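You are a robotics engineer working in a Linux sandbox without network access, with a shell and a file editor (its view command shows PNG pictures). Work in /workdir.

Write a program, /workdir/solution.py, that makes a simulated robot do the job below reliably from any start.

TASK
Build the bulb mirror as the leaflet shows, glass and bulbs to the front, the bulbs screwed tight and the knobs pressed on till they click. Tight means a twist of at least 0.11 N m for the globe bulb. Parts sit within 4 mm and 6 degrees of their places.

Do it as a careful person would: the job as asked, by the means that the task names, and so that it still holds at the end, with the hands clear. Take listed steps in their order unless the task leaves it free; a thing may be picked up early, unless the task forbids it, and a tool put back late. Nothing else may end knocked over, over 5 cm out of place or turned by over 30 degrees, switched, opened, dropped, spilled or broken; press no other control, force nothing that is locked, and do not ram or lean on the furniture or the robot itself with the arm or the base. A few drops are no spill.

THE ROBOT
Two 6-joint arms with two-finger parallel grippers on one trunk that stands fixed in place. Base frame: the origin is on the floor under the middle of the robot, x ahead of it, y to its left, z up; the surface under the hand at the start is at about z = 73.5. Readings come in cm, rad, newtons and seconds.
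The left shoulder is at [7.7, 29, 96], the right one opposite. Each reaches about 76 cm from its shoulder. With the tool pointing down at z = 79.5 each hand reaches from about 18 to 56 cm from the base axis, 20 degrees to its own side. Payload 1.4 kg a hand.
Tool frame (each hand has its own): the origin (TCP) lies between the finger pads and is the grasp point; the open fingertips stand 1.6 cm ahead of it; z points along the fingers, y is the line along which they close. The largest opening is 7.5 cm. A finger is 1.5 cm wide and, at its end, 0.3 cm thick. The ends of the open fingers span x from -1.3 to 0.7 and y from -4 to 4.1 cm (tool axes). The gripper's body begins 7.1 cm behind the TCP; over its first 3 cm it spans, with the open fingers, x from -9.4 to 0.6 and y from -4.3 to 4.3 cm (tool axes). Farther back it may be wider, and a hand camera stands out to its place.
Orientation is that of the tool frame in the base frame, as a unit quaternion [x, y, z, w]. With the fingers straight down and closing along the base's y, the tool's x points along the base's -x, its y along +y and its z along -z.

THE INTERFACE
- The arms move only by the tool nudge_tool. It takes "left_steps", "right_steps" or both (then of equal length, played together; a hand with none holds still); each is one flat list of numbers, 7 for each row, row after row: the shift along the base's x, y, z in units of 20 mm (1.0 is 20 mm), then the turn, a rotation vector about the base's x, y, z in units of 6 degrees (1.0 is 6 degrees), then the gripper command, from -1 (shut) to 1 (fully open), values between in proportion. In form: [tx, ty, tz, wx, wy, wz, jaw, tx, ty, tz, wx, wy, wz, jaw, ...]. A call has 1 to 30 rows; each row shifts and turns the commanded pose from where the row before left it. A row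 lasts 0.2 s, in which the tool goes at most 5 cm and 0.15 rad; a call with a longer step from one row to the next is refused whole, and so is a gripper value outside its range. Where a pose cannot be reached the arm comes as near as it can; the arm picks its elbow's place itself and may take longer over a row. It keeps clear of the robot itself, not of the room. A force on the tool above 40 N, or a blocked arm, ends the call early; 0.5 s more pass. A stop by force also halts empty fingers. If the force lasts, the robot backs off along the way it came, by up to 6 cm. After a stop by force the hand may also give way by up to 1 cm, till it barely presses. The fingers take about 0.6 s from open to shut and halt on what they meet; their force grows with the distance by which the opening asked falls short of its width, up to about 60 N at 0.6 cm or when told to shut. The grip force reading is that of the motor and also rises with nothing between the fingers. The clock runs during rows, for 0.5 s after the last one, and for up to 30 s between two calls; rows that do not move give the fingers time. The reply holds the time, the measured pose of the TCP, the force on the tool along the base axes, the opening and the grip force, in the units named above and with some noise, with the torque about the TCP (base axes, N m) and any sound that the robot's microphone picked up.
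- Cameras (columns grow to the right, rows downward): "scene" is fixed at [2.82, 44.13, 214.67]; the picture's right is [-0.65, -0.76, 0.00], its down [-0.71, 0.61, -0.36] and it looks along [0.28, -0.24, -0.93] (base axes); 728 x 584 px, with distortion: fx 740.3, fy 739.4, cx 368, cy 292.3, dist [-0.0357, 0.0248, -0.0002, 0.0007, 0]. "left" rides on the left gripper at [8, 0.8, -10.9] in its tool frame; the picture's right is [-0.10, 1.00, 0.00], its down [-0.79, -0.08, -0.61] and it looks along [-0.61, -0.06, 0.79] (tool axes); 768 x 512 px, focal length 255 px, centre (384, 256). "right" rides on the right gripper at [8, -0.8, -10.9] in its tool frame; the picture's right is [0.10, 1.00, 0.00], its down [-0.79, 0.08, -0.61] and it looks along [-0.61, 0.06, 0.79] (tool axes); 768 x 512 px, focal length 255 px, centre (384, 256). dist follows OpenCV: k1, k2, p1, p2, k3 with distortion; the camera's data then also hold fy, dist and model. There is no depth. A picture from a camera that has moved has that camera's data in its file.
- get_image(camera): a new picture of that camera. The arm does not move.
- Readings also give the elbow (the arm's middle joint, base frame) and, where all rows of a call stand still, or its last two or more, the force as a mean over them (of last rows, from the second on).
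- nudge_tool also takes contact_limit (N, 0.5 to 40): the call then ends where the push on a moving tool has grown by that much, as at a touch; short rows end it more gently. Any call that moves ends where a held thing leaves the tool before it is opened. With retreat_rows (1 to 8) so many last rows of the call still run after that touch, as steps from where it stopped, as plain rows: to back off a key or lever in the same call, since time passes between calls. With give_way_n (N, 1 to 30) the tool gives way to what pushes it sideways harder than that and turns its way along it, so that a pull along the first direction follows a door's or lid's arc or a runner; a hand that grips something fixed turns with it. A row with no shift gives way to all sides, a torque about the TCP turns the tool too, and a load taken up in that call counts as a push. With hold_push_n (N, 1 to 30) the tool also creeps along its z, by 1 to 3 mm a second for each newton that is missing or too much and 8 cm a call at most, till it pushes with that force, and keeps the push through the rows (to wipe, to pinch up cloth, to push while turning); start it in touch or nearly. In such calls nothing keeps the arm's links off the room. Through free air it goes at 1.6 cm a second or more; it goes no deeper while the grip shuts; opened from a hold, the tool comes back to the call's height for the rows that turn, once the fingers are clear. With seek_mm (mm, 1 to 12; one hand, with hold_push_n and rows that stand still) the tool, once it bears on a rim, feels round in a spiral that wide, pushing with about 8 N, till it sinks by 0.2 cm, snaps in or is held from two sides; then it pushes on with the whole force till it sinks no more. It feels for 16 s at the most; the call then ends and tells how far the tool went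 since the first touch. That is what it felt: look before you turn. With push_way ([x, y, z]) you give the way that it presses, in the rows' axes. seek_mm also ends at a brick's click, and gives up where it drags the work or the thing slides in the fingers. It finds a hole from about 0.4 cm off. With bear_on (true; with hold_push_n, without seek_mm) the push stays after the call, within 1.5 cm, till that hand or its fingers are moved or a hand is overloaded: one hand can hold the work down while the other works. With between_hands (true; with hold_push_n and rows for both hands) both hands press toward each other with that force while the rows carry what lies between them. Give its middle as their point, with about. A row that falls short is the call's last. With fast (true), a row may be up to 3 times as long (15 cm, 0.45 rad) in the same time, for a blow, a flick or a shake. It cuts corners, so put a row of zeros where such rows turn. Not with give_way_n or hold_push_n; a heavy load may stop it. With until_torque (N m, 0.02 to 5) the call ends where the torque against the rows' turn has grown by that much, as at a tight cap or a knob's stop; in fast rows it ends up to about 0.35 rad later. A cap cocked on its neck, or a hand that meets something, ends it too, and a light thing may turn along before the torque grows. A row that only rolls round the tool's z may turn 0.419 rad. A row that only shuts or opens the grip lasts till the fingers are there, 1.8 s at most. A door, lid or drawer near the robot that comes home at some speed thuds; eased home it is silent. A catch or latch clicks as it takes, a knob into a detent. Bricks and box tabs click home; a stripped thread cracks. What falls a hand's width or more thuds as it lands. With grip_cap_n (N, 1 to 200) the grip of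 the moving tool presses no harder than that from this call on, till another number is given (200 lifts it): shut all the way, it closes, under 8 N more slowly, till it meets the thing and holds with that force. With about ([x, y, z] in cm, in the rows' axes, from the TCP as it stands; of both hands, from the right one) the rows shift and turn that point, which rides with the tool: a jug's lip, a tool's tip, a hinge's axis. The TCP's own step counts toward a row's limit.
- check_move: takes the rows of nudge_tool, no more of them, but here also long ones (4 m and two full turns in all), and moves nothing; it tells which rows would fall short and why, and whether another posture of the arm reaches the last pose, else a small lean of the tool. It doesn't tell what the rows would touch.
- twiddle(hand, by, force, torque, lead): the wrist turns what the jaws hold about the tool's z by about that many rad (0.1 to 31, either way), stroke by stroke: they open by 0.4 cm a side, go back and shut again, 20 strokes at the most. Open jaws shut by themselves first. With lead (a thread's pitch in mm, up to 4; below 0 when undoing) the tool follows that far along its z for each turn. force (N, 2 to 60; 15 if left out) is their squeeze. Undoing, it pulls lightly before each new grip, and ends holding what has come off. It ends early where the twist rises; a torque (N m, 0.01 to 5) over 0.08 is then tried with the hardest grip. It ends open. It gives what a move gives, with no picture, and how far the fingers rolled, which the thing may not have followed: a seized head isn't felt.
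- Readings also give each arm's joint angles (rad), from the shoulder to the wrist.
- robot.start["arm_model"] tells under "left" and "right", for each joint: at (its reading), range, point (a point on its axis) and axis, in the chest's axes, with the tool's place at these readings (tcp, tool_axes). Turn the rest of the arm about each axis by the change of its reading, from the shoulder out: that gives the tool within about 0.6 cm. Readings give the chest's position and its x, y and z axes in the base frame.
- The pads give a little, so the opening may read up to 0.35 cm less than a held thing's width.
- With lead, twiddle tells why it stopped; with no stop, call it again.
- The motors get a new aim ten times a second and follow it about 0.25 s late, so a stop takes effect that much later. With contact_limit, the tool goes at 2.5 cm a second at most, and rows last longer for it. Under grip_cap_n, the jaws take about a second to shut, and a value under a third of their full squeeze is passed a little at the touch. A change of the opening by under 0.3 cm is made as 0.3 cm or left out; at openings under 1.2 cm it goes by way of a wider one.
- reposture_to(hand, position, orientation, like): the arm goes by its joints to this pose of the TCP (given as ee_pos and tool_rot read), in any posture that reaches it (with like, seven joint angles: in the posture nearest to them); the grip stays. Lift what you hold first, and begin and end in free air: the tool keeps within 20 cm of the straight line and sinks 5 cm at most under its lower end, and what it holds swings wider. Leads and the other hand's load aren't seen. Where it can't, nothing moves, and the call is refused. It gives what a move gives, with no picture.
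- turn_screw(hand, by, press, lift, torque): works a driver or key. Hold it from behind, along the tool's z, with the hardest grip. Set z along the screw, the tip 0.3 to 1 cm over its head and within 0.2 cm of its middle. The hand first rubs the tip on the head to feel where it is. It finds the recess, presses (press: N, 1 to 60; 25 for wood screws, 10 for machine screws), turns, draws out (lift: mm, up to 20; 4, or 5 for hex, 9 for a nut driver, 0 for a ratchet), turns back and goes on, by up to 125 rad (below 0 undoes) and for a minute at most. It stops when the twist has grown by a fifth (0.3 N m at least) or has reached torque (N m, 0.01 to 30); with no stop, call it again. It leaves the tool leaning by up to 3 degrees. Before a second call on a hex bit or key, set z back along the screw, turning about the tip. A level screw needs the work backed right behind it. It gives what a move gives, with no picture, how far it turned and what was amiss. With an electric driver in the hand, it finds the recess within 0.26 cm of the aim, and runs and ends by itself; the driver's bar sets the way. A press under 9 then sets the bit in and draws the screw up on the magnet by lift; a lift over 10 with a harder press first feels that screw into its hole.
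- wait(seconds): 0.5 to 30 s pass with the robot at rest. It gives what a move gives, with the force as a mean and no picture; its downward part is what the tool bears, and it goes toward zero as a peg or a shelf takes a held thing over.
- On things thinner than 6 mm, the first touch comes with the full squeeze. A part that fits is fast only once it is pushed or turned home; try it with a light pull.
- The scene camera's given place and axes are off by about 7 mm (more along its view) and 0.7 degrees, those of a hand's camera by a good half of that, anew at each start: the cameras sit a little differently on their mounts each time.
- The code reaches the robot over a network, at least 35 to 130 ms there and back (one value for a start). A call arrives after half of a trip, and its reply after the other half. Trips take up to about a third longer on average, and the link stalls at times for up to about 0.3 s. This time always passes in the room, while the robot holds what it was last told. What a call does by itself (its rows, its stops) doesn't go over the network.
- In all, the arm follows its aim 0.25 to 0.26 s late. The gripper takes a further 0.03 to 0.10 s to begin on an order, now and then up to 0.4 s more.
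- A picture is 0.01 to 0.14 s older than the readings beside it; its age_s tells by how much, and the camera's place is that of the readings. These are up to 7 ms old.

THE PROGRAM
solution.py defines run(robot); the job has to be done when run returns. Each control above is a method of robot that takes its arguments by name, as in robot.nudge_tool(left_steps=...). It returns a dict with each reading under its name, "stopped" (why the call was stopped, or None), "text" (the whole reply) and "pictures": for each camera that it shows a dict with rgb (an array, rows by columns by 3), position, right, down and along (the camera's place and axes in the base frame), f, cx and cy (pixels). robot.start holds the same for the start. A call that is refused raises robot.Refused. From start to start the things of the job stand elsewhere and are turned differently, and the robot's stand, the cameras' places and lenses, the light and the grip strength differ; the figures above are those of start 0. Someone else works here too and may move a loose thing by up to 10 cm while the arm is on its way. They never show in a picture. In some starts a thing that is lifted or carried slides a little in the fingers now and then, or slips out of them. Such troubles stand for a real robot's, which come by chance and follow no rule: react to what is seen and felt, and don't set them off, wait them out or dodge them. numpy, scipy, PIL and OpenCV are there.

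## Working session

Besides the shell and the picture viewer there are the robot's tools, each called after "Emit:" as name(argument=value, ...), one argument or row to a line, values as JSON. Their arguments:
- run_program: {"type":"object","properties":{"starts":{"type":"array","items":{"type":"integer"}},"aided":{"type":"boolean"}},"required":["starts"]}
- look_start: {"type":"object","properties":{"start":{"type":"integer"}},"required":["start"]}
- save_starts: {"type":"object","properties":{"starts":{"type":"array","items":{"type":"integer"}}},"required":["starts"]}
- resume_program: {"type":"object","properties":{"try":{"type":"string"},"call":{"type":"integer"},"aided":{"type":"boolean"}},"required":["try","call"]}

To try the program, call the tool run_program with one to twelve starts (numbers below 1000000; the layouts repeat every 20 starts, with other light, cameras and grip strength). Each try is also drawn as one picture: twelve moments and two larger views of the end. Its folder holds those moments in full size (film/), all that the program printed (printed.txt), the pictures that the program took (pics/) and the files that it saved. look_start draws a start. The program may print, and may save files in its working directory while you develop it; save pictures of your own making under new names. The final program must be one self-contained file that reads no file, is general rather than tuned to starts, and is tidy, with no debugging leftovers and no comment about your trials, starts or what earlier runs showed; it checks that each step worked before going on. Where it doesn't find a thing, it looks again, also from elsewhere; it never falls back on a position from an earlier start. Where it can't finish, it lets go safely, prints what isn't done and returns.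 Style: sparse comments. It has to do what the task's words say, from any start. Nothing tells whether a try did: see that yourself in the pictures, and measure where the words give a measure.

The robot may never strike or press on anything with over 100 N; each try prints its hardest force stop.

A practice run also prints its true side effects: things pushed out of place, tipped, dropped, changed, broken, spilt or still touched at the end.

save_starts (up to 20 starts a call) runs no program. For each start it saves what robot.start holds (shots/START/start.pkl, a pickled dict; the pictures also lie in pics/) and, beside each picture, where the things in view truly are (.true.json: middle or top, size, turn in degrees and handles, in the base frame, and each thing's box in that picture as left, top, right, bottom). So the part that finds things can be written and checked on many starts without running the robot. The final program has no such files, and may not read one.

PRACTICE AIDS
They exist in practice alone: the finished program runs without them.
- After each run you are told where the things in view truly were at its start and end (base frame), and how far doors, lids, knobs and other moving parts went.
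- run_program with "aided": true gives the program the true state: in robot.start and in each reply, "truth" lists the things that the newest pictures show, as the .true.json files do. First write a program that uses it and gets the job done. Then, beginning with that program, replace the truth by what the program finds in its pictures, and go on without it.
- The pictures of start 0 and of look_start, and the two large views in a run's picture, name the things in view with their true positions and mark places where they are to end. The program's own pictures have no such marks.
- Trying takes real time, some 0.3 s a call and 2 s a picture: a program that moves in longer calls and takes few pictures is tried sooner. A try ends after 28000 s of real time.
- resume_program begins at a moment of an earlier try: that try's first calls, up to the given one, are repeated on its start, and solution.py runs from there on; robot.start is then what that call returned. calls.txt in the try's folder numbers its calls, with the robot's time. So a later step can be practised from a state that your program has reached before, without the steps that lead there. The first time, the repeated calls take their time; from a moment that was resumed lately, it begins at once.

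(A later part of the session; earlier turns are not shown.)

Emit:
run_program(
  starts=[61,67,58,52,43,46],
)

```text
start 61: the program ran to its end; ended at 1921 s after 983 calls; force stops 0; side effects: none; picture: runs/027_start61/film.png
truly, at the start (base frame, cm): mirror base middle [34.9, 12.2, 75.5], turned 24.0 degrees; mirror post middle [40.0, 44.9, 76.0], turned -90.0 degrees; mirror post middle [37.0, 37.7, 76.0], turned -82.0 degrees; mirror top rail middle [39.4, 52.8, 76.0], turned 0.0 degrees; gold finial middle [23.2, 45.6, 75.5], turned 33.0 degrees; gold finial middle [41.3, 28.4, 75.1], turned 26.0 degrees; mirror pane middle [46.0, -20.0, 82.1], turned -92.0 degrees; globe bulb middle [29.3, -12.0, 77.3], turned -92.0 degrees; globe bulb middle [29.0, -19.4, 77.3], turned -92.0 degrees; globe bulb middle [28.7, -26.8, 77.3], turned -92.0 degrees; globe bulb middle [36.8, -12.2, 77.3], turned -92.0 degrees; globe bulb middle [36.5, -19.6, 77.3], turned -92.0 degrees; globe bulb middle [36.2, -27.0, 77.3], turned -92.0 degrees; control knob middle [22.7, -15.1, 74.8], turned -92.0 degrees; control knob middle [22.4, -23.1, 74.8], turned -92.0 degrees; bulb tray middle [34.5, -19.6, 74.8], turned -92.0 degrees
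truly, at the end (base frame, cm): mirror base middle [49.0, 11.7, 75.5], turned -84.0 degrees; mirror post middle [51.7, 1.5, 85.8], turned -83.0 degrees; mirror post middle [49.3, 22.4, 85.8], turned -84.0 degrees; mirror top rail middle [50.5, 11.9, 94.3], turned -84.0 degrees; gold finial middle [50.0, 22.4, 97.7], turned -113.0 degrees; gold finial middle [52.3, 1.6, 97.7], turned 42.0 degrees; mirror pane middle [51.5, 12.0, 84.4], turned -84.0 degrees; globe bulb middle [45.3, 21.9, 88.7], turned 96.0 degrees; globe bulb middle [47.6, 1.0, 81.1], turned 97.0 degrees; globe bulb middle [45.3, 21.9, 81.1], turned 97.0 degrees; globe bulb middle [46.9, 7.5, 94.3], turned -84.0 degrees; globe bulb middle [46.0, 15.5, 94.3], turned 96.0 degrees; globe bulb middle [47.6, 1.0, 88.7], turned 97.0 degrees; control knob middle [45.5, 15.2, 77.5], turned 36.0 degrees; control knob middle [46.4, 7.5, 77.5], turned -145.0 degrees; frame parts tray middle [37.2, 45.2, 74.3], turned -90.0 degrees
press 935 d [-0.02  0.07 -0.08] [-0.  -0.2 -0.4] sd [0.5 0.6 0.4] F [2.32 2.21 3.57] gap 3.84 1.7
first 937 d [ 0.03  0.09 -0.27] [  -0.4   -0.6 -150.1] sd [0.9 1.1 0.6] F [0.42 2.4  0.75] gap 3.84 149.8
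  look 939 r bu0.73/1/2 bu0.42/1/2 ba0.75/1/2 po0.47/2/2 pa0.94/1/2 bu0.46/1/1 bu0.47/1/1 ra0.74/1/1 bu0.50/3/1
  look 940 l ra0.51/1/1 po0.64/1/1 fi0.78/1/1 po0.77/1/1 bu0.61/1/1 bu0.81/1/1 bu0.71/2/2 pa0.33/0/1
started 940 d [ 0.02 -0.12  0.41] [   1.     0.6 -150.3] sd [0.4 1.3 0.8] F [-0.73  1.89  0.28] gap 3.84
plumb 0.95
  look 943 r bu0.43/1/1 ba0.71/2/2 po0.51/0/2 kn0.88/0/2 pa0.93/1/2 bu0.49/1/1 bu0.49/1/1 ra0.75/1/1 bu0.66/2/1 bu0.70/1/6
  look 944 l ra0.59/3/1 po0.67/1/1 ba0.76/1/0 fi0.82/1/1 po0.56/1/1 bu0.61/2/1 bu0.84/1/1 pa0.33/1/1 bu0.66/1/2
released 944 d [0.02 0.04 0.41] [-0.6  0.2 -0. ] sd [0.3 0.4 0.6] F [-0.98 -1.9  -1.11] gap 5.04 0.4
  look 946 r ra0.59/1/1 fi0.77/0/1 bu0.77/1/1 bu0.73/2/1 bu0.54/1/0 kn0.84/1/1 po0.58/1/1 bu0.63/1/1 ba0.68/1/0 kn0.82/1/0 po0.86/0/0 pa0.68/0/1
stroke 0 150 300 True [0.96 0.8  0.41] 3.86
  look 951 r ra0.51/1/2 fi0.72/0/1 bu0.69/1/0 bu0.61/3/1 bu0.49/1/0 kn0.79/1/1 po0.54/2/0 bu0.66/1/1 ba0.69/1/0 kn0.81/1/0 pa0.63/0/1
stroke 1 150 450 True [0.67 1.3  0.27] 3.86
stroke 2 150 600 True [-0.04 -0.2  -0.51] 3.84
   !964 stopped in row 21 (right hand): the torque grew by the amount asked; the commanded pose is 
stroke 3 119 720 False [-0.03  0.5  -0.61] 3.84
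   !969 stopped in row 4 (right hand): the torque grew by the amount asked; the commanded pose is  
stroke 4 0 720 False [-0.78 -0.3  -0.19] 3.84
  look 970 r ba0.71/1/3 kn0.82/1/1 po0.61/1/2 kn0.83/0/0 pa0.61/1/1 po0.77/1/0 bu0.66/0/1 bu0.83/1/1 ra0.55/1/1 bu0.63/1/1 bu0.55/0/0 fi0.71/1/1
  look 971 l ra0.62/3/1 ba0.94/1/1 po0.62/1/0 fi0.83/0/1 po0.70/1/1 bu0.77/2/1 bu0.76/2/1 bu0.71/1/1 bu0.84/0/0 pa0.29/0/1
  look 975 r ba0.80/2/2 kn0.74/0/1 po0.58/0/2 kn0.82/0/0 pa0.69/0/1 po0.76/1/0 bu0.80/1/1 bu0.71/0/1 ra0.57/1/0 bu0.78/1/0 bu0.52/1/0 fi0.74/0/0
left 975 d [-0.08  0.02 -0.05] [ 1.  -0.1  0. ] sd [0.3 0.3 0.6] F [-1.61 -1.1  -0.89] gap 5.04 1.3
checkpoint done 975 t 1897.8
  look 977 l ra0.71/1/1 bu0.76/1/0 bu0.67/2/0 bu0.88/1/1 bu0.75/1/0 kn0.87/0/1 ba0.73/1/1 kn0.91/0/0 bu0.77/1/1 bu0.63/0/0 po0.71/1/1 po0.76/0/0 bu0.51/1/0 pa0.93/0/1
  look 979 r ra0.61/2/2 fi0.78/1/1 bu0.66/1/1 bu0.66/0/0 bu0.55/2/1 po0.67/1/0 fr0.75/1/1
  look 981 l ra0.78/1/2 bu0.95/0/1 bu0.76/1/1 fi0.88/1/1 fr0.89/0/1 bu0.76/1/1 po0.74/2/0 ba0.91/1/0
DONE [] [] 1920.4 2763

start 67: the program ran to its end; ended at 331 s after 204 calls; force stops 0; side effects: none; picture: runs/027_start67/film.png
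truly, at the start (base frame, cm): mirror base middle [51.6, 9.4, 75.5], turned 176.0 degrees; mirror post middle [53.8, 45.6, 76.0], turned -88.0 degrees; mirror post middle [54.1, 37.9, 76.0], turned -88.0 degrees; mirror top rail middle [52.9, 53.4, 76.0], turned 2.0 degrees; gold finial middle [37.9, 49.4, 75.5], turned -88.0 degrees; gold finial middle [53.7, 29.1, 75.1], turned -156.0 degrees; mirror pane middle [62.1, -18.5, 82.1], turned -92.0 degrees; globe bulb middle [45.4, -10.5, 77.3], turned -92.0 degrees; globe bulb middle [45.1, -17.9, 77.3], turned -92.0 degrees; globe bulb middle [44.9, -25.3, 77.3], turned -92.0 degrees; globe bulb middle [52.9, -10.8, 77.3], turned -92.0 degrees; globe bulb middle [52.6, -18.2, 77.3], turned -92.0 degrees; globe bulb middle [52.4, -25.5, 77.3], turned -92.0 degrees; control knob middle [38.8, -13.7, 74.8], turned -92.0 degrees; control knob middle [38.5, -21.7, 74.8], turned -92.0 degrees; frame parts tray middle [51.0, 45.8, 74.3], turned -88.0 degrees
truly, at the end (base frame, cm): mirror base middle [38.0, 6.7, 75.4], turned -157.0 degrees; mirror post middle [48.2, 9.4, 85.9], turned -157.0 degrees; mirror post middle [28.9, 1.2, 85.6], turned -157.0 degrees; mirror top rail middle [53.1, 53.6, 76.0], turned 2.0 degrees; gold finial middle [38.1, 49.4, 75.5], turned -88.0 degrees; gold finial middle [53.7, 29.1, 75.1], turned -156.0 degrees; mirror pane middle [61.8, -18.8, 82.1], turned -92.0 degrees; globe bulb middle [45.1, -10.6, 77.3], turned -92.0 degrees; globe bulb middle [44.9, -18.0, 77.3], turned -92.0 degrees; globe bulb middle [44.6, -25.4, 77.3], turned -92.0 degrees; globe bulb middle [52.6, -10.9, 77.3], turned -92.0 degrees; globe bulb middle [52.4, -18.3, 77.3], turned -92.0 degrees; globe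 bulb middle [52.1, -25.7, 77.3], turned -92.0 degrees; control knob middle [38.5, -13.8, 74.8], turned -92.0 degrees; control knob middle [38.2, -21.8, 74.8], turned -92.0 degrees; frame parts tray middle [51.3, 46.0, 74.3], turned -88.0 degrees
0.83/2/1 bu0.74/2/1 bu0.73/1/0 bu0.89/1/1 bu0.70/1/0 bu0.77/1/0 ba0.56/1/0 po0.67/1/0
  look 153 r bu0.77/1/1 kn0.95/0/1 ba0.70/1/0 bu0.78/1/0 bu0.74/1/0 bu0.87/1/1 bu0.72/0/0 bu0.77/0/0 po0.75/1/0
haul [-3.39  0.17 -0.    0.   -0.   -0.  ] [ 2.9 -1.  -4.1] [ 0.1   0.08 -0.04] 0.36
haul [-2.12  0.09  0.    0.    0.    0.  ] [ 4.3 -0.3  4.7] [ 0.09  0.36 -0.01] 0.36
haul [-0.39 -0.19  0.    0.    0.   -0.01] [ 2.1  0.5 -3.6] [-0.04 -0.01  0.09] 0.36
  look 162 r ba0.52/1/2 po0.28/1/0 kn0.95/0/11 kn0.95/0/0 bu0.86/1/7 bu0.91/0/1 bu0.73/0/0 bu0.75/1/1 bu0.71/0/0 bu0.49/1/1 bu0.80/0/0
  look 165 r bu0.61/1/2 bu0.70/1/0 bu0.80/1/0 bu0.92/1/1 bu0.72/0/0 bu0.84/1/0 bu0.68/0/0 ba0.34/1/0 po0.77/4/0 po0.19/1/0 pa0.78/0/6
  look 167 r bu0.58/1/1 ba0.35/1/0 bu0.80/1/0 bu0.68/1/0 po0.82/1/0 po0.25/1/0 bu0.94/0/1 bu0.83/1/0 bu0.75/1/0 bu0.67/0/0 pa0.78/1/1
grasp pane 168 [-0.01  0.06  0.08] [-0.22 -0.29 -0.02]
   !170 stopped in row 6 (right hand): the held thing left the tool; the commanded pose is now the 
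TROUBLE 170 Lost('the pane has slipped from the fingers') send < follow < trace < line < pick < fetch < fill < <lambda>
TROUBLE 171 Failed('the pane cannot be found') recover
TROUBLE 171 Missing('a pane is missing') fill < <lambda>
drag right 19 19
  look 174 r kn0.96/0/2 bu0.75/2/1 bu0.86/1/0 bu0.69/0/0 bu0.95/1/1 bu0.67/0/0 bu0.80/0/0 bu0.54/1/1 ba0.55/1/0 po0.27/2/0
  look 176 r bu0.77/1/1 kn0.95/0/1 bu0.82/1/0 bu0.75/0/0 bu0.86/1/1 ba0.52/1/0 bu0.72/0/0 bu0.81/0/0 po0.30/2/0
haul [10.67 -0.49  0.02  0.   -0.   -0.  ] [-2.5 -0.6  0.8] [ 0.02 -0.27 -0.11] 0.36
haul [ 7.92 -0.15  0.    0.    0.    0.  ] [-2.8  0.2  0.3] [ 0.04 -0.27 -0.04] 0.36
haul [ 4.66 -0.22  0.    0.    0.    0.  ] [-3.1 -1.7 -2.4] [ 0.09 -0.25 -0.07] 0.36
haul [ 2.4  -0.13  0.    0.    0.    0.  ] [-2.5 -1.2 -1.2] [ 0.08 -0.25 -0.12] 0.36
  look 187 r kn0.97/0/0 kn0.97/0/11 bu0.84/1/7 bu0.75/1/0 bu0.96/1/1 bu0.75/0/1 bu0.68/0/0 bu0.76/0/0
drag left 19 19
  look 190 l fr0.82/1/2 ra0.72/3/1
  look 192 l fr0.79/1/1 ra0.73/1/1
haul [10.3   0.27  0.07  0.01 -0.    0.  ] [-2.9 -1.1 -1.3] [ 0.12 -0.2  -0.04] 0.36
haul [7.66 0.22 0.   0.   0.   0.  ] [-2.8 -0.5  3.6] [ 0.18 -0.24  0.05] 0.36
haul [ 4.49  0.04  0.    0.    0.   -0.  ] [-3.3 -0.7  2.7] [ 0.4  -0.26  0.03] 0.36
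haul [2.5 0.1 0.  0.  0.  0. ] [-3.3 -0.9  0. ] [ 0.17 -0.19  0.  ] 0.36
  look 202 l fr0.86/1/14 ra0.69/1/1
DONE ['pane', 'rail', 'finial', 'finial', 'knob', 'knob', 'bulb', 'bulb', 'bulb', 'bulb', 'bulb', 'bulb'] [] 330.6 442

start 58: the program ran to its end; ended at 1863 s after 991 calls; force stops 0; side effects: none; picture: runs/027_start58/film.png
truly, at the start (base frame, cm): mirror base middle [55.7, 17.6, 75.5], turned -104.0 degrees; mirror post middle [54.6, 51.5, 76.0], turned -86.0 degrees; mirror post middle [55.1, 43.9, 76.0], turned -86.0 degrees; mirror top rail middle [53.4, 59.4, 76.0], turned 4.0 degrees; gold finial middle [38.4, 51.6, 75.5], turned 141.0 degrees; gold finial middle [43.1, 33.2, 75.1], turned -89.0 degrees; mirror pane middle [61.3, -12.8, 82.1], turned -86.0 degrees; globe bulb middle [43.9, -6.5, 77.3], turned -86.0 degrees; globe bulb middle [44.4, -13.9, 77.3], turned -86.0 degrees; globe bulb middle [44.8, -21.3, 77.3], turned -86.0 degrees; globe bulb middle [51.4, -6.0, 77.3], turned -86.0 degrees; globe bulb middle [51.8, -13.4, 77.3], turned -86.0 degrees; globe bulb middle [52.3, -20.8, 77.3], turned -86.0 degrees; control knob middle [37.6, -10.3, 74.8], turned -86.0 degrees; control knob middle [38.1, -18.3, 74.8], turned -86.0 degrees; frame parts tray middle [51.7, 51.6, 74.3], turned -86.0 degrees
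truly, at the end (base frame, cm): mirror base middle [45.8, 17.0, 75.5], turned -60.0 degrees; mirror post middle [41.9, 26.9, 85.8], turned -60.0 degrees; mirror post middle [52.4, 8.7, 85.8], turned -60.0 degrees; mirror top rail middle [47.2, 17.8, 94.3], turned -60.0 degrees; gold finial middle [53.0, 9.1, 97.7], turned 90.0 degrees; gold finial middle [42.5, 27.3, 97.7], turned 120.0 degrees; mirror pane middle [48.1, 18.3, 84.4], turned -60.0 degrees; globe bulb middle [38.4, 24.9, 88.7], turned 120.0 degrees; globe bulb middle [48.9, 6.7, 81.1], turned 120.0 degrees; globe bulb middle [38.4, 24.9, 81.1], turned 120.0 degrees; globe bulb middle [45.7, 12.3, 94.3], turned 120.0 degrees; globe bulb middle [41.6, 19.2, 94.3], turned 120.0 degrees; globe bulb middle [48.9, 6.7, 88.7], turned 120.0 degrees; control knob middle [45.2, 12.1, 77.5], turned 65.0 degrees; control knob middle [41.3, 18.8, 77.5], turned -55.0 degrees; frame parts tray middle [51.7, 52.1, 74.3], turned -85.0 degrees
947 d [-0.02  0.07 -0.1 ] [-0.   0.3  0.3] sd [0.6 0.8 0.5] F [0.26 2.32 3.87] gap 3.89 2.0
first 949 d [ 0.08  0.03 -0.16] [   0.4    0.5 -149.7] sd [0.9 1.2 0.6] F [-0.5   1.21  2.02] gap 3.89 150.0
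  look 951 r bu0.92/0/2 ba0.71/2/3 kn0.91/1/1 kn0.87/1/1 po0.49/1/2 pa0.82/1/1 po0.77/1/1 bu0.92/1/1 bu0.39/1/1 ra0.87/1/1 bu0.75/2/1
  look 952 l ra0.60/2/1 fr0.87/0/0 ba0.55/1/1 po0.78/1/0 fi0.61/2/1 fi0.82/1/0 bu0.68/1/1 bu0.81/2/3 bu0.90/2/1 bu0.70/1/0
started 952 d [ 0.03 -0.01  0.42] [   5.1   -2.6 -148.4] sd [1.  1.7 0.6] F [-0.46 -0.79 -0.41] gap 3.89
plumb 0.45
  look 955 r ba0.77/2/2 kn0.92/1/1 kn0.87/0/1 po0.57/0/2 po0.75/1/1 pa0.82/1/1 bu0.93/0/1 bu0.46/1/1 bu0.44/1/1 ra0.83/1/1 bu0.79/2/1 bu0.83/0/6
  look 956 l ra0.64/1/1 ba0.66/0/0 fr0.87/0/0 po0.68/1/0 fi0.64/1/1 fi0.80/1/0 bu0.67/1/1 bu0.69/1/0 bu0.85/1/2
released 956 d [0.02 0.04 0.43] [-1.  -0.2  0. ] sd [0.4 0.6 0.6] F [-0.07 -0.5  -0.27] gap 4.98 0.5
  look 958 r ra0.66/1/1 bu0.75/1/1 bu0.68/1/1 ba0.85/0/1 bu0.62/0/1 kn0.86/1/1 po0.49/1/1 bu0.62/0/0 po0.74/1/0 pa0.87/1/1 fr0.78/1/0
stroke 0 150 300 True [1.31 1.11 2.29] 3.89
  look 964 r ra0.70/1/1 bu0.73/1/1 bu0.71/1/1 ba0.82/1/1 bu0.60/1/0 kn0.88/1/1 po0.52/0/0 bu0.53/0/0 po0.71/1/0 pa0.87/1/1 fr0.77/1/0
stroke 1 150 450 True [0.17 0.8  0.1 ] 3.89
stroke 2 150 600 True [0.49 1.61 1.91] 3.87
   !974 stopped in row 21 (right hand): the torque grew by the amount asked; the commanded pose is 
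stroke 3 125 725 False [ 0.29  0.2  -0.29] 3.85
   !979 stopped in row 4 (right hand): the torque grew by the amount asked; the commanded pose is  
stroke 4 0 725 False [0.35 0.41 1.95] 3.87
  look 980 r ba0.87/1/3 kn0.86/0/1 po0.65/2/2 pa0.87/1/1 po0.77/3/1 bu0.57/0/1 fr0.81/1/1 bu0.65/2/1 bu0.64/1/1 ra0.70/1/0 bu0.82/1/1 bu0.31/1/1
  look 981 l ra0.63/2/1 fr0.89/0/0 po0.71/1/0 fi0.63/1/1 fi0.75/1/1 bu0.76/1/1
  look 985 r ba0.75/1/3 kn0.93/1/1 kn0.91/0/1 po0.52/1/1 po0.66/1/1 pa0.92/0/1 fr0.65/2/1 bu0.57/1/1 bu0.78/2/1 bu0.64/0/0 ra0.67/1/0 bu0.79/2/0 bu0.55/1/0
left 985 d [ 0.05  0.08 -0.15] [-1.  -0.1  0.1] sd [0.5 0.6 0.6] F [-1.14 -0.11 -1.02] gap 5.07 1.2
checkpoint done 985 t 1847.5
  look 987 l ra0.65/1/1 fi0.79/1/1 bu0.68/2/1 bu0.57/1/1 bu0.68/1/0 bu0.48/2/1 kn0.87/0/0 po0.76/1/0 ba0.70/2/0 bu0.73/0/0 kn0.87/0/0 po0.51/1/0 bu0.71/1/0 pa0.62/0/1 bu0.63/0/0 fr0.79/1/0
  look 989 r ra0.69/1/1 bu0.70/0/0 fi0.72/0/1 bu0.74/0/0 bu0.77/0/1 ba0.74/1/1 bu0.60/1/0 kn0.88/0/0 po0.57/1/0 bu0.71/0/0 po0.64/0/0 pa0.89/0/1 fr0.70/1/0
DONE [] [] 1863.2 2804

start 52: the program ran to its end; ended at 276 s after 114 calls; force stops 0; side effects: none; picture: runs/027_start52/film.png
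truly, at the start (base frame, cm): mirror base middle [41.7, 4.9, 75.5], turned 154.0 degrees; mirror post middle [44.6, 39.7, 76.0], turned -87.0 degrees; mirror post middle [45.0, 32.0, 76.0], turned -87.0 degrees; mirror top rail middle [43.4, 47.6, 76.0], turned 3.0 degrees; gold finial middle [28.5, 43.1, 75.5], turned -87.0 degrees; gold finial middle [28.1, 38.7, 75.5], turned 44.0 degrees; mirror pane middle [51.8, -24.5, 82.1], turned -90.0 degrees; globe bulb middle [34.8, -17.1, 77.3], turned -90.0 degrees; globe bulb middle [34.8, -24.5, 77.3], turned -90.0 degrees; globe bulb middle [34.8, -31.9, 77.3], turned -90.0 degrees; globe bulb middle [42.3, -17.1, 77.3], turned -90.0 degrees; globe bulb middle [42.3, -24.5, 77.3], turned -90.0 degrees; globe bulb middle [42.3, -31.9, 77.3], turned -90.0 degrees; control knob middle [28.3, -20.5, 74.8], turned -90.0 degrees; control knob middle [26.3, -26.6, 74.8], turned -138.0 degrees; bulb tray middle [40.3, -24.5, 74.8], turned -90.0 degrees
truly, at the end (base frame, cm): mirror base middle [41.7, 4.9, 75.5], turned 154.0 degrees; mirror post middle [44.6, 39.7, 76.0], turned -87.0 degrees; mirror post middle [45.0, 32.0, 76.0], turned -87.0 degrees; mirror top rail middle [43.4, 47.6, 76.0], turned 3.0 degrees; gold finial middle [28.5, 43.1, 75.5], turned -87.0 degrees; gold finial middle [28.1, 38.7, 75.5], turned 44.0 degrees; mirror pane middle [51.8, -24.5, 82.1], turned -90.0 degrees; globe bulb middle [34.8, -17.1, 77.3], turned -90.0 degrees; globe bulb middle [34.8, -24.5, 77.3], turned -90.0 degrees; globe bulb middle [34.8, -31.9, 77.3], turned -90.0 degrees; globe bulb middle [42.3, -17.1, 77.3], turned -90.0 degrees; globe bulb middle [42.3, -24.5, 77.3], turned -90.0 degrees; globe bulb middle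 [42.3, -31.9, 77.3], turned -90.0 degrees; control knob middle [28.3, -20.5, 74.8], turned -90.0 degrees; control knob middle [26.3, -26.6, 74.8], turned -138.0 degrees; frame parts tray middle [41.7, 39.9, 74.3], turned -87.0 degrees
 bu0.82/1/0 bu0.64/1/0 bu0.65/1/0 fi0.29/1/1 kn0.89/2/1 ba0.77/1/0
  look 66 r bu0.51/1/2 bu0.67/2/0 fr0.55/1/0 bu0.78/1/0 bu0.73/1/0 bu0.76/1/0 kn0.81/1/0 pa0.55/0/1 bu0.53/1/0 fi0.24/0/0
  look 68 r 
  look 70 r bu0.93/1/1 bu0.62/1/1 kn0.89/1/1 fr0.95/0/0 bu0.70/0/0 bu0.92/1/0 bu0.68/0/0 bu0.67/0/0 pa0.77/1/0 bu0.63/2/0
  look 72 r pa0.78/1/2 bu0.36/2/1 fr0.34/2/1
  look 74 r bu0.93/1/2 bu0.56/1/1 bu0.85/1/0 fr0.65/1/0
  look 76 r bu0.69/2/1 fr0.86/1/1 bu0.88/1/0 kn0.89/0/1 bu0.70/1/0 bu0.61/0/0 fi0.38/0/1 ba0.70/3/0 pa0.72/1/0
  look 78 r pa0.82/0/3 bu0.46/1/1 fr0.40/0/1
  look 80 r bu0.54/2/2 bu0.82/1/0 fr0.88/0/0 bu0.93/1/0 bu0.75/1/0 kn0.91/1/1 bu0.61/1/0 bu0.88/2/0 pa0.83/1/0 bu0.72/1/0
  look 82 r pa0.75/1/2 bu0.67/1/1 fr0.44/0/0 bu0.91/1/0 bu0.84/1/0 bu0.75/1/0 ba0.63/2/1
  look 84 r bu0.65/2/1 bu0.87/1/0 bu0.93/1/0 fr0.87/1/0 bu0.53/0/0 bu0.72/0/0 bu0.45/0/0 ba0.85/1/0 pa0.56/1/0
  look 86 l ba0.82/3/4 bu0.37/0/1
  look 88 r ba0.88/2/2
checkpoint surveyed 88 t 214.9
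  look 90 r bu0.63/1/1 fr0.94/1/0 bu0.72/0/0 bu0.93/0/0 pa0.70/0/0 bu0.76/0/0 bu0.91/1/0 bu0.74/1/0 bu0.85/1/0 ba0.87/1/0
  look 92 r pa0.80/0/2 bu0.53/1/1 fr0.41/0/0 bu0.89/1/0 bu0.84/1/0 bu0.92/1/0 bu0.79/1/0 ba0.93/1/0
  look 94 r bu0.70/2/1 fr0.84/1/0 bu0.89/1/0 bu0.88/1/0 bu0.68/0/0 bu0.93/0/0 bu0.69/0/0 kn0.93/0/0 bu0.57/0/0 pa0.71/1/0 fi0.37/1/1 ba0.83/2/0
  look 96 r bu0.67/1/1 fr0.75/1/0 bu0.87/2/0 bu0.88/1/0 bu0.86/1/0 pa0.77/0/0 kn0.90/1/0 bu0.88/1/0 bu0.86/0/0 fi0.38/1/1 ba0.89/3/0
  look 98 r bu0.77/0/2 bu0.57/2/1 fr0.76/0/0 pa0.78/1/0 bu0.76/0/0 bu0.69/0/0
  look 100 r pa0.59/0/2 bu0.62/2/1 fr0.53/0/0 bu0.92/1/0 bu0.93/1/0 bu0.79/0/0 ba0.75/1/0
  look 102 r bu0.67/1/1 fr0.77/1/0 bu0.76/0/0 bu0.91/0/0 pa0.73/0/0 bu0.72/0/0 bu0.84/1/0 kn0.82/1/1 bu0.68/1/0 bu0.75/1/0 fi0.38/1/1 ba0.86/1/0
  look 104 r bu0.54/1/2 kn0.91/0/0 fr0.88/0/0 bu0.90/0/0 bu0.91/1/0 fi0.38/1/0 bu0.71/1/0 bu0.71/1/0 pa0.63/0/0
  look 106 r bu0.56/1/1 bu0.84/1/0 fr0.61/1/0 bu0.76/0/0 pa0.67/1/0 kn0.89/1/1
  look 108 r pa0.77/2/1 bu0.49/0/1 fr0.41/1/0 bu0.74/0/0 bu0.91/0/0 bu0.91/0/0 bu0.59/0/0 bu0.71/0/0 bu0.81/0/0 kn0.88/0/0 fi0.24/0/1
  look 110 l ba0.82/2/4 bu0.29/1/1 pa0.56/1/1
  look 112 r ba0.90/1/1 bu0.59/2/1 fr0.76/1/0 bu0.94/0/0 bu0.92/0/0 bu0.94/0/0 bu0.91/0/0 pa0.61/0/0 bu0.78/1/0 bu0.66/0/0 fi0.25/1/1
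TROUBLE 112 Missing('a post is missing') fill < <lambda>
DONE ['post', 'post', 'pane', 'rail', 'finial', 'finial', 'knob', 'knob', 'bulb', 'bulb', 'bulb', 'bulb', 'bulb', 'bulb'] [] 276.3 277

start 43: the program ran to its end; ended at 2224 s after 1119 calls; force stops 0; side effects: none; picture: runs/027_start43/film.png
truly, at the start (base frame, cm): mirror base middle [34.5, 0.7, 75.5], turned -122.0 degrees; mirror post middle [34.8, 37.4, 76.0], turned 97.0 degrees; mirror post middle [37.6, 28.6, 76.0], turned -92.0 degrees; mirror top rail middle [37.5, 44.2, 76.0], turned -2.0 degrees; gold finial middle [28.5, 19.5, 75.1], turned 168.0 degrees; gold finial middle [40.7, 19.4, 75.1], turned 154.0 degrees; mirror pane middle [47.5, -31.1, 82.1], turned -91.0 degrees; globe bulb middle [30.7, -23.3, 77.3], turned -91.0 degrees; globe bulb middle [30.6, -30.7, 77.3], turned -91.0 degrees; globe bulb middle [30.4, -38.1, 77.3], turned -91.0 degrees; globe bulb middle [38.2, -23.4, 77.3], turned -91.0 degrees; globe bulb middle [38.1, -30.8, 77.3], turned -91.0 degrees; globe bulb middle [37.9, -38.2, 77.3], turned -91.0 degrees; control knob middle [23.5, -28.2, 74.8], turned 92.0 degrees; control knob middle [23.7, -32.6, 74.8], turned 80.0 degrees; bulb tray middle [36.1, -30.8, 74.8], turned -91.0 degrees
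truly, at the end (base frame, cm): mirror base middle [49.8, 3.1, 75.5], turned -86.0 degrees; mirror post middle [52.1, -7.2, 85.8], turned -86.0 degrees; mirror post middle [50.5, 13.7, 85.8], turned -85.0 degrees; mirror top rail middle [51.3, 3.3, 94.3], turned -86.0 degrees; gold finial middle [52.8, -7.1, 97.7], turned 142.0 degrees; gold finial middle [40.6, 20.7, 74.5], turned 107.0 degrees; mirror pane middle [52.4, 3.3, 84.4], turned -86.0 degrees; globe bulb middle [46.5, 13.4, 88.7], turned 95.0 degrees; globe bulb middle [48.1, -7.5, 81.1], turned 94.0 degrees; globe bulb middle [46.5, 13.4, 81.1], turned -86.0 degrees; globe bulb middle [47.6, -1.0, 94.3], turned 94.0 degrees; globe bulb middle [47.0, 6.9, 94.3], turned 94.0 degrees; globe bulb middle [48.1, -7.5, 88.7], turned 94.0 degrees; control knob middle [47.1, -1.0, 77.5], turned -142.0 degrees; control knob middle [46.5, 6.8, 77.5], turned 12.0 degrees; frame parts tray middle [35.1, 36.7, 74.3], turned -92.0 degrees
amount asked; the commanded pose is  
stroke 4 4 720 False [ 0.26 -0.3   0.53] 3.81
  look 1080 r ba0.74/2/3 kn0.73/0/1 kn0.80/0/0 po0.56/2/2 pa0.51/0/1 po0.72/1/0 bu0.67/2/1 bu0.59/2/1 ra0.52/1/1 bu0.65/1/1 bu0.34/1/0 fi0.72/0/1
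  look 1081 l ra0.41/3/1 ba0.65/3/1 po0.79/2/1 po0.66/1/0 fr0.82/0/0 fi0.48/1/1 kn0.78/2/1 bu0.37/1/1 bu0.13/2/1 bu0.86/0/0 pa0.05/0/1
  look 1085 r ba0.78/1/2 kn0.75/0/1 po0.52/1/1 kn0.80/1/0 po0.68/0/1 pa0.50/0/1 bu0.75/1/1 bu0.62/1/1 ra0.40/1/0 bu0.51/1/1 bu0.61/0/0 fi0.79/1/0
left 1085 d [ 0.06  0.03 -0.11] [ 0.4  0.4 -0.1] sd [0.4 0.7 0.6] F [-1.34 -1.   -0.81] gap 5.02 0.4
checkpoint done 1085 t 2145.3
  look 1087 l ra0.59/2/1 bu0.64/2/1 bu0.66/1/0 bu0.68/2/1 bu0.66/1/1 kn0.82/1/1 ba0.59/2/1 kn0.73/1/0 bu0.47/0/0 po0.55/1/1 bu0.39/1/0 po0.49/1/0 pa0.61/1/1
  look 1089 r ra0.57/1/1 fi0.76/0/0 bu0.74/0/0 bu0.54/0/0 bu0.69/1/0 bu0.57/0/0 kn0.74/1/0 po0.51/1/0 ba0.79/1/0 kn0.80/1/0 bu0.56/1/0 po0.62/0/0 pa0.49/0/1 fr0.17/0/0
checkpoint done 1089 t 2154.6
checkpoint done 1089 t 2154.6
checkpoint done 1089 t 2154.6
checkpoint done 1089 t 2154.6
checkpoint done 1089 t 2154.6
  look 1091 l fr0.59/1/1
  look 1093 l fr0.47/1/2 bu0.58/2/1 ra0.59/3/1 bu0.61/1/1 bu0.43/1/0 po0.48/0/0 kn0.77/1/0 ba0.63/1/0 pa0.52/0/1
  look 1095 l fr0.82/1/1
  look 1097 l fr0.58/2/1 bu0.69/3/1 ra0.32/1/1 bu0.58/1/0 kn0.77/1/0 po0.49/1/0 ba0.66/1/0 kn0.73/1/0 pa0.61/0/1
  look 1099 l fr0.34/1/2 ra0.50/1/1 bu0.57/1/1 kn0.66/1/0 bu0.71/1/0 po0.63/1/0 ba0.65/1/0 bu0.63/0/0 bu0.45/1/0 po0.44/0/0 bu0.58/0/0
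  look 1101 l fr0.49/1/2
  look 1103 l 
  look 1105 l ra0.47/1/2 fr0.03/0/1 bu0.71/1/1 bu0.58/1/1 kn0.75/0/0 po0.52/1/0 bu0.23/0/0 ba0.75/1/0 kn0.80/1/0 bu0.51/2/1 po0.52/1/0 bu0.50/1/0 bu0.46/1/0 pa0.44/0/1 bu0.42/1/0
  look 1107 l fr0.81/1/2
  look 1109 l fr0.71/2/2
  look 1111 l fr0.62/1/1 ba0.64/3/1
  look 1113 l fr0.69/0/2
TROUBLE 1113 Missing('a finial is missing') fill < <lambda>
checkpoint done 1113 t 2205.4
checkpoint done 1113 t 2205.4
checkpoint done 1113 t 2205.4
checkpoint done 1113 t 2205.4
checkpoint done 1113 t 2205.4
checkpoint done 1113 t 2205.4
checkpoint done 1113 t 2205.4
checkpoint done 1113 t 2205.4
checkpoint done 1113 t 2205.4
  look 1115 l ra0.64/2/1 bu0.66/1/0 bu0.52/1/0 fr0.61/1/1 bu0.53/0/0 bu0.51/0/0 po0.58/1/0 kn0.82/0/0 ba0.70/1/0 kn0.80/0/0 bu0.50/1/0 bu0.42/1/0 po0.43/0/0 pa0.57/0/1 bu0.58/0/0
  look 1117 r ra0.53/3/1 fi0.68/0/0 bu0.59/1/0 bu0.66/1/0 bu0.62/0/1 bu0.31/1/1 po0.49/0/0 po0.55/1/0
DONE ['finial'] [] 2223.9 2959

start 46: the program ran to its end; ended at 138 s after 62 calls; force stops 0; side effects: none; picture: runs/027_start46/film.png
truly, at the start (base frame, cm): mirror base middle [52.6, -3.0, 75.5], turned -169.0 degrees; mirror post middle [52.3, 29.5, 76.0], turned -95.0 degrees; mirror post middle [51.6, 21.8, 76.0], turned -95.0 degrees; mirror top rail middle [52.3, 37.4, 76.0], turned -5.0 degrees; gold finial middle [37.3, 29.6, 75.5], turned 129.0 degrees; gold finial middle [38.4, 13.1, 75.1], turned 157.0 degrees; mirror pane middle [61.8, -34.5, 82.1], turned -90.0 degrees; globe bulb middle [44.8, -27.1, 77.3], turned -90.0 degrees; globe bulb middle [44.8, -34.5, 77.3], turned -90.0 degrees; globe bulb middle [44.8, -41.9, 77.3], turned -90.0 degrees; globe bulb middle [52.3, -27.1, 77.3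], turned -90.0 degrees; globe bulb middle [52.3, -34.5, 77.3], turned -90.0 degrees; globe bulb middle [52.3, -41.9, 77.3], turned -90.0 degrees; control knob middle [38.4, -32.2, 74.8], turned 82.0 degrees; control knob middle [38.3, -38.5, 74.8], turned -90.0 degrees; frame parts tray middle [49.5, 30.0, 74.3], turned -95.0 degrees
truly, at the end (base frame, cm): mirror base middle [59.7, -1.5, 75.5], turned -108.0 degrees; mirror post middle [52.3, 29.5, 76.0], turned -95.0 degrees; mirror post middle [51.6, 21.8, 76.0], turned -95.0 degrees; mirror top rail middle [52.3, 37.4, 76.0], turned -5.0 degrees; gold finial middle [37.3, 29.6, 75.5], turned 129.0 degrees; gold finial middle [38.4, 13.1, 75.1], turned 157.0 degrees; mirror pane middle [61.8, -34.5, 82.1], turned -90.0 degrees; globe bulb middle [44.8, -27.1, 77.3], turned -90.0 degrees; globe bulb middle [44.8, -34.5, 77.3], turned -90.0 degrees; globe bulb middle [44.8, -41.9, 77.3], turned -90.0 degrees; globe bulb middle [52.3, -27.1, 77.3], turned -90.0 degrees; globe bulb middle [52.3, -34.5, 77.3], turned -90.0 degrees; globe bulb middle [52.3, -41.9, 77.3], turned -90.0 degrees; control knob middle [38.4, -32.2, 74.8], turned 82.0 degrees; control knob middle [38.3, -38.5, 74.8], turned -90.0 degrees; frame parts tray middle [49.5, 30.0, 74.3], turned -95.0 degrees
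  found knob [ 37.93 -39.35  73.91] -0.0
  found knob [ 37.97 -33.    73.91] 0.0
  look 25 l fi0.77/2/3 po0.88/2/1 ba0.72/2/2 po0.88/1/0 fr0.65/2/1 fi0.81/1/1 ra0.80/2/0 pa0.67/2/2
  look 27 r ba0.82/2/5 po0.69/2/0 po0.68/1/0 fr0.79/1/0 ra0.57/1/0
checkpoint surveyed 27 t 52.8
STAND [58.84 -0.79] 3.508354649267438e-15 14
drag right 22 30
  look 32 r bu0.63/1/2 bu0.63/2/1 ba0.80/3/2
  look 34 r ba0.80/2/3 bu0.68/1/0
haul [ 5.16  2.08 -0.02  0.   -0.    1.  ] [-5.5 -6.  -0.9] [ 0.59 -0.73 -0.63] 2.16
haul [3.96 3.09 0.   0.   0.   0.82] [-4.3 -6.3 -0.4] [ 0.35 -0.59 -0.89] 2.24
haul [2.61 1.86 0.   0.   0.   0.61] [-2.1 -6.   0.2] [ 0.33 -0.23 -0.89] 2.32
haul [1.58 0.62 0.   0.   0.   0.38] [ 1.4 -4.9 -0.9] [ 0.28 -0.13 -0.87] 2.26
haul [0.35 0.21 0.   0.   0.   0.2 ] [-2.1 -4.6  0.2] [ 0.29 -0.05 -0.99] 2.2
haul [-0.44 -0.23  0.    0.    0.    0.01] [ 6.9  0.  -0.5] [ 0.    0.18 -1.11] 2.18
haul [-0.44 -0.19  0.    0.    0.    0.01] [ 3.  -0.5 -1.8] [-0.15 -0.03 -1.01] 2.18
  look 47 r bu0.56/2/2 bu0.77/3/1 bu0.77/2/1 bu0.61/1/1 pa0.73/1/1 bu0.66/3/1 ba0.78/1/16
drag right 4 10
  look 50 r bu0.57/1/2 bu0.76/1/1 bu0.73/1/0 ba0.81/2/1 bu0.68/1/0 pa0.72/0/1 bu0.72/1/0
  look 52 r bu0.58/1/1 ba0.79/1/1 bu0.71/1/1 bu0.77/0/0 pa0.75/0/0 bu0.62/0/0 bu0.74/1/0
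haul [ 0.41  0.28  0.    0.   -0.    0.14] [-5.4 -1.9  1.5] [ 0.15 -0.16 -0.62] 2.16
haul [-0.02  0.2   0.    0.    0.    0.06] [-5.  -3.1  2.7] [ 0.38 -0.08 -0.59] 2.16
  look 60 r bu0.55/1/2 bu0.82/1/1 bu0.63/1/1 bu0.61/0/0 pa0.73/1/1 ba0.80/1/17
TROUBLE 60 NoPlan('no hand can move the base') drag < relocate < fill < <lambda>
STAND [58.84 -0.79] -9.213864076586628e-15 14
TROUBLE 60 NoPlan('no hand can move the base') drag < relocate < fill < <lambda>
STAND [58.84 -0.79] -9.213864076586628e-15 14
TROUBLE 60 NoPlan('no hand can move the base') drag < relocate < fill < <lambda>
STAND [58.84 -0.79] -9.213864076586628e-15 14
TROUBLE 60 NoPlan('no hand can move the base') drag < relocate < fill < <lambda>
STAND [58.84 -0.79] -9.213864076586628e-15 14
TROUBLE 60 NoPlan('no hand can move the base') drag < relocate < fill < <lambda>
STAND [58.84 -0.79] -9.213864076586628e-15 14
TROUBLE 60 NoPlan('no hand can move the base') drag < relocate < fill < <lambda>
STAND [58.84 -0.79] -9.213864076586628e-15 14
TROUBLE 60 NoPlan('no hand can move the base') drag < relocate < fill < <lambda>
DONE ['post', 'post', 'pane', 'rail', 'finial', 'finial', 'knob', 'knob', 'bulb', 'bulb', 'bulb', 'bulb', 'bulb', 'bulb'] [] 138.1 146
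```

```bash
cd /workdir; head -30 runs/027_start52/printed.txt | cut -c1-200; cat src/f_find.py
```

```text
  found bulb tray [ 38.83 -23.84  73.5 ] -89.0
  found base [39.74  6.16 73.53] 157.0
  found frame tray [ 40.2  -23.51  73.44] -87.0
  look 12 r bu0.91/1/7 bu0.93/0/1 bu0.89/0/1 bu0.87/0/1 bu0.93/0/1 bu0.92/1/1 bu0.46/2/1 fr0.86/2/4 pa0.79/2/1 ba0.92/1/4
  look 14 r bu0.95/2/3 bu0.93/1/1 bu0.94/1/1 bu0.57/2/1 bu0.93/0/1 pa0.67/1/1 ba0.90/3/1
  look 16 r bu0.93/1/2 bu0.90/0/1 bu0.77/0/0 bu0.75/0/0 bu0.58/2/0 bu0.72/0/0 pa0.76/1/0 ba0.89/2/1 fr0.87/1/3
  look 18 l ba0.92/2/10 bu0.71/1/2 bu0.62/1/0 bu0.51/0/0 bu0.50/2/0 bu0.63/2/0 bu0.62/0/0 pa0.61/1/0
  look 20 r bu0.94/1/1 bu0.94/1/0 bu0.55/2/0 bu0.55/0/0 bu0.82/1/0 bu0.67/0/0 pa0.70/0/0 ba0.89/2/1 fr0.95/1/3
  look 22 r bu0.76/0/4 bu0.94/1/1 bu0.74/0/0 bu0.93/1/1 bu0.52/1/0 fr0.43/1/1 pa0.88/1/1
  look 24 r bu0.84/2/1 bu0.91/1/1 bu0.49/1/0 bu0.55/2/1 bu0.77/1/0 bu0.71/0/0 fr0.56/3/1 pa0.59/2/1 ba0.83/2/0
  look 26 r bu0.88/1/2 bu0.73/1/1 bu0.56/1/0 bu0.76/1/0 pa0.87/0/0 fr0.58/2/1 bu0.65/1/0 bu0.56/1/0 bu0.58/1/0 ba0.85/2/0
  look 28 r bu0.91/0/1 bu0.64/1/0 bu0.84/0/0 bu0.77/1/0 fr0.93/0/0 bu0.84/0/0 bu0.53/1/0 bu0.55/0/0 pa0.70/1/0 ba0.92/0/0
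  look 30 r bu0.61/1/2 bu0.61/1/0 pa0.85/1/1 bu0.92/2/1 fr0.04/0/1 bu0.56/1/0 bu0.68/0/1 ba0.84/3/0
  look 32 r pa0.65/2/3 bu0.45/2/1 ba0.76/5/1 fr0.07/0/1
  look 34 r bu0.92/0/1 bu0.70/1/0 bu0.77/0/0 bu0.86/0/0 fr0.94/0/0 bu0.67/0/0 bu0.67/0/0 pa0.75/0/0 bu0.60/0/0 ba0.84/2/0
  look 36 r bu0.68/1/2 bu0.78/1/0 bu0.65/1/0 fr0.85/1/1 bu0.87/1/0 bu0.66/0/0 bu0.59/1/0 pa0.83/1/0 ba0.84/1/0
  found finial [ 27.56 -20.    74.29] -0.0
  look 38 r bu0.47/1/2 fr0.10/0/1 bu0.56/1/0 bu0.80/3/0 bu0.63/1/0 bu0.78/1/0 bu0.91/1/0 bu0.85/1/0 pa0.66/1/1 fi0.27/0/1 ba0.82/1/0
  look 40 r bu0.55/1/1 bu0.86/2/0 bu0.85/1/0 fr0.83/1/0 bu0.64/0/0 bu0.70/0/0 bu0.64/0/0 pa0.57/1/0
  look 42 r bu0.87/2/2 bu0.81/1/1 bu0.50/2/0 fr0.93/0/1 bu0.70/0/0
  look 44 r bu0.67/1/2 bu0.67/2/0 fr0.21/1/1 pa0.83/0/1 bu0.91/1/0 bu0.71/0/0 bu0.86/1/0 ba0.87/2/0 fi0.16/0/1
  look 46 r bu0.77/1/2 bu0.89/1/1 bu0.51/1/0 fr0.93/0/0 bu0.71/0/0 pa0.69/1/1 bu0.77/0/0
  look 49 r ba0.86/1/1 bu0.18/2/1 fr0.37/3/1
  look 52 r bu0.67/1/1 fr0.91/1/1 bu0.92/1/0 bu0.92/0/0 bu0.58/0/0 bu0.70/0/0 bu0.71/0/0 bu0.49/0/0 fi0.57/1/1 ba0.84/1/0
  look 54 r bu0.72/1/1 fr0.89/1/0 bu0.93/0/0 bu0.81/0/0 bu0.90/1/0 bu0.73/0/0 pa0.77/0/0 bu0.68/1/0 bu0.60/1/0 fi0.40/0/1 ba0.86/1/0
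  look 56 r bu0.85/1/2 fr0.71/1/1
  look 58 r pa0.64/1/3 bu0.63/2/1 fr0.43/0/0 bu0.79/0/0 bu0.61/1/1 ba0.86/2/1
  look 60 r bu0.66/1/2 bu0.93/1/0 fr0.56/0/0 bu0.79/1/0 pa0.74/1/1 bu0.93/0/1
  look 62 r bu0.68/2/2 fr0.79/1/1 bu0.90/1/0 bu0.62/0/0 bu0.90/0/0 bu0.81/1/0 bu0.73/1/0 pa0.73/1/0 fi0.28/0/1 ba0.87/0/0
  found knob [ 26.09 -25.88  74.29] 0.0


# ---------------------------------------------------------------- finding things

WHITE, WARM, DARK = range(3)
CONTRAST = (0.06, 0.08, 0.3)
CELL = 0.3


def border(tint, height, half_x, half_y, reach, centre=(0, 0)):
    """Four rows of spots inside a rectangle that have more of a tint than their partners outside."""
    sides = []
    for out, half, other in ((X, half_x, half_y), (Y, half_y, half_x), (-X, half_x, half_y), (-Y, half_y, half_x)):
        spots = centre + out[:2] * half + out[1::-1] * np.linspace(-0.7, 0.7, int(min(other + 1, 7)))[:, None] * other
        sides.append((tint, height, spots - out[:2] * reach, spots + out[:2] * reach))
    return sides


def blob(tint, height, inner, outer):
    out = rz(np.arange(0, 360, 30))[:, :2, 0]
    return [(tint, height, part * inner, part * outer) for part in np.split(out, 2)]


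def dots(tint, height, centres, offsets):
    """Spots that have more of a tint than the places at the offsets from them."""
    centres, offsets = np.array(centres, float), np.array(offsets, float)
    return [(tint, height, np.repeat(centres, len(offsets), 0), (centres[:, None] + offsets).reshape(-1, 2))]


def swapped(sides):
    return [(tint, height, outer, inner) for tint, height, inner, outer in sides]


class Pattern:
    """How a thing looks from above, the ways in which it can lie there, and the scores that prove it."""

    def __init__(self, sides, yaws, rests, least, fit):
        self.sides, self.yaws, self.rests, self.least, self.fit = sides, yaws, np.array(rests), least, fit

    def scan(self, view, low, high, strictness=1):
        """The best places of the pattern between two corners of the table, as rows of score, x, y and yaw."""
        camera, margin = view.arm.camera(), int(max(norm(np.vstack(s[2:])).max() for s in self.sides) / CELL) + 2
        x, y = (np.arange(a - margin * CELL, b + margin * CELL, CELL) for a, b in zip(low, high))
        maps = {}
        for tint, height in {side[:2] for side in self.sides}:
            uv, depth = project(camera, np.stack(np.broadcast_arrays(x[:, None], y, TABLE + height), 2))
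            hidden = (depth < 2) | (depth > 70) | (sample(view.mask, uv) > 0)
            maps[tint, height] = np.where(hidden, np.float32('nan'), sample(view.tint(tint), uv) / CONTRAST[tint])
        rows, columns = len(x) - 2 * margin, len(y) - 2 * margin
        best, best_yaw = np.full((rows, columns), -1, np.float32), np.zeros((rows, columns))
        for yaw in self.yaws:
            means = []
            for tint, height, *spots in self.sides:
                total, seen = 0, maps[tint, height]
                for (i, j), (k, m) in np.rint(np.stack(spots, 1) @ rz(yaw)[:2, :2].T / CELL).astype(int) + margin:
                    step = seen[i:i + rows, j:j + columns] - seen[k:k + rows, m:m + columns]
                    total = total + cv2.patchNaNs(step / (abs(step) + 1), 0.1)
                means.append(total / len(spots[0]))
            score = 0.7 * np.mean(means, 0) + 0.3 * np.min(means, 0)
            best_yaw[score > best] = yaw
            best = np.maximum(best, score)
        best = cv2.GaussianBlur(best, (0, 0), 1)
        i, j = np.nonzero((best == cv2.dilate(best, np.ones((7, 7)))) & (best > strictness * self.least))
        places = np.c_[best[i, j], x[i + margin], y[j + margin], best_yaw[i, j]]
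        return places[np.argsort(-places[:, 0])]


def patterns():
    half_turn, full_turn, facing = np.arange(0, 180, 3), np.arange(0, 360, 4), np.arange(-132, -47, 3)
    rim = swapped(border(WARM, 1.2, 13, 16, 1.1))
    card = border(WARM, 1.85, 9.9, 6.25, 0.8, (0, -1.75)) + border(WARM, 2.6, 11.2, 1.7, 0.8, (0, 11.5))[::2]
    nests = dots(WHITE, 5.0, np.array(NESTS)[:, :2, 3], [(-3.3, 0), (3.3, 0)])
    rail = border(WHITE, 3.4, 12.3, 1.8, 0.6) + swapped(dots(WHITE, 4.3, [(-4, 0), (4, 0)], [(-2.8, 0), (2.8, 0)]))
    post = border(WHITE, 3.4, 1.8, 9.1, 0.6) + swapped(dots(WHITE, 4.3, [(0, -2.3), (0, 5.3)], [(0, -2.8), (0, 2.6)]))
    return {'bulb tray': [Pattern(rim[::2] + card + nests * 2, facing, [EYE], 0.36, 0.48)],
            'base': [Pattern(border(WHITE, BASE_TOP, 14.5, 6, 0.9), half_turn, rz([0, 180]), 0.5, 0.72)],
            'frame tray': [Pattern(rim, facing, [EYE], 0.4, 0.72)],
            'rail': [Pattern(rail, half_turn, [move(0, 0, 1.5) @ rx(-90)], 0.53, 0.64)],
            'post': [Pattern(post, full_turn, [move(0, -9.1, 1.5) @ rx(-90)], 0.5, 0.63)],
            'knob': [Pattern(blob(DARK, 2.1, 1.1, 2.7), [0], [EYE], 0.45, 0.78)],
            'finial': [Pattern(blob(WARM, 2.4, 0.5, 2.2), [0], [EYE], 0.66, 0.6)],
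            'bulb': [Pattern(blob(WHITE, 5.0, 1.3, 3.0), [0], [move(0, 0, 4.58)], 0.5, 0.7)]}


PATTERNS = patterns()


def over(tray, points):
    return (abs(apply(inv(tray.pose()), points)[..., :2]) < (13, 16)).all(-1)


def centre_of(thing):
    return Z * {'post': 9, 'pane': 8, 'knob': 1, 'finial': 1.6}.get(thing.kind, 0)


class Finder(Rig):
    """Finds things of which the place isn't known."""

    def __init__(self, robot):
        super().__init__(robot)
        self.area = np.array([(15, -62), (72, 76)], float)
        self.bulb_tray, self.base, self.frame_tray = map(self.belief.add, ('bulb tray', 'base', 'frame tray'))
        self.trays = [self.bulb_tray, self.frame_tray]

    def loose(self, *kinds):
        return [t for t in self.belief.things if t.known and t.parent in (None, *self.trays) and t.kind in kinds]

    def floor_at(self, points):
        """Height of the table, or of a tray's floor, under points."""
        return TABLE + TRAY_FLOOR * sum(over(tray, points) for tray in self.trays if tray.known)

    def load_trays(self):
        for thing, tray in itertools.product(self.loose(*HANDLING), self.trays):
            if thing.parent is None and over(tray, apply(thing.pose(), centre_of(thing))):
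                self.belief.adopt(thing, tray)

    def suppose(self, view, thing, pose, centre):
        """Takes a thing to lie where the picture suggests; its place is tied to the camera's errors."""
        belief = self.belief
        belief.put(thing, None, pose, spread((8, 8, 0.06), (0.3, 0.3, 15)), move(centre))
        sight = unit(centre - view.arm.camera()[:3, 3])
        A = np.vstack([np.c_[np.eye(3) - np.outer(sight, sight), np.zeros((3, 3))] / 0.3, np.r_[0, 0, 0, sight] / 0.035])
        A = A @ adjoint(move(-centre) @ pose)
        belief.update(belief.relative(thing, view.arm), A.T @ A, np.zeros(6))

    def candidates(self, view, thing, low, high):
        """Rows of merit, pose and centre of the ways in which a thing may lie in a picture."""
        belief, eye, options = self.belief, view.arm.camera()[:3, 3], []
        flat = thing.kind.endswith('tray')
        riders = [t for t in belief.things if t.known and t.parent is thing]
        others = [t for t in belief.things if t.known and t not in riders and not flat]
        tall = np.vstack([TRUNK] + [t.boxes()[5 * t.kind.endswith('tray'):] for t in others])
        P, parent, local = belief.P.copy(), thing.parent, thing.local
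        for pattern in PATTERNS[thing.kind]:
            tried = 0
            for score, x, y, yaw in pattern.scan(view, low, high, 0.7 if riders else 1)[:30]:
                centre = np.array([x, y, TABLE + pattern.sides[0][1]])
                poses = move(x, y, TABLE if flat else self.floor_at(centre)) @ rz(yaw) @ pattern.rests
                poses = poses[room_for(poses, thing.shape.probes, tall) > -0.7]
                if riders:
                    poses = poses[(poses[:, :3, 0] @ local[:3, 0] > 0.5) & (norm(poses[:, :3, 3] - local[:3, 3]) < 16)]
                if tried == 4 or not len(poses) or blocked(eye, centre[None], tall, np.zeros(len(tall)))[0]:
                    continue
                tried += 1
                for pose in poses:
                    self.suppose(view, thing, pose, centre)
                    found, *more = (belief.match(view, t) for t in [thing] + riders)
                    belief.P, thing.known = P.copy(), False
                    if not (found and found.good):
                        continue
                    matches = [m for m in [found, *more] if m]
                    fit = np.average([m.score for m in matches], weights=[m.size for m in matches])
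                    shift = move(*(pose[:3, :3] @ found.twist[:3])[:2] * (thing.kind in SMALL), 0)
                    if fit > min(pattern.fit, 0.5 if riders else 1) \
                            and room_for(shift @ pose, thing.shape.probes, tall) > -0.7:
                        options.append((score + fit, shift @ pose, apply(shift, centre)))
        thing.parent, thing.local = parent, local
        return options

    def find(self, view, thing):
        """Searches a picture for a thing."""
        eye = view.arm.camera()[:2, 3]
        low, high = np.maximum(self.area[0], eye - 45), np.minimum(self.area[1], eye + 45)
        options = self.candidates(view, thing, low, high) if (high - low > 1).all() else []
        if options:
            self.suppose(view, thing, *max(options, key=lambda option: option[0])[1:])
            for _ in range(2):
                view.matches.update(self.belief.observe(view, [thing]))
        return bool(options)
```

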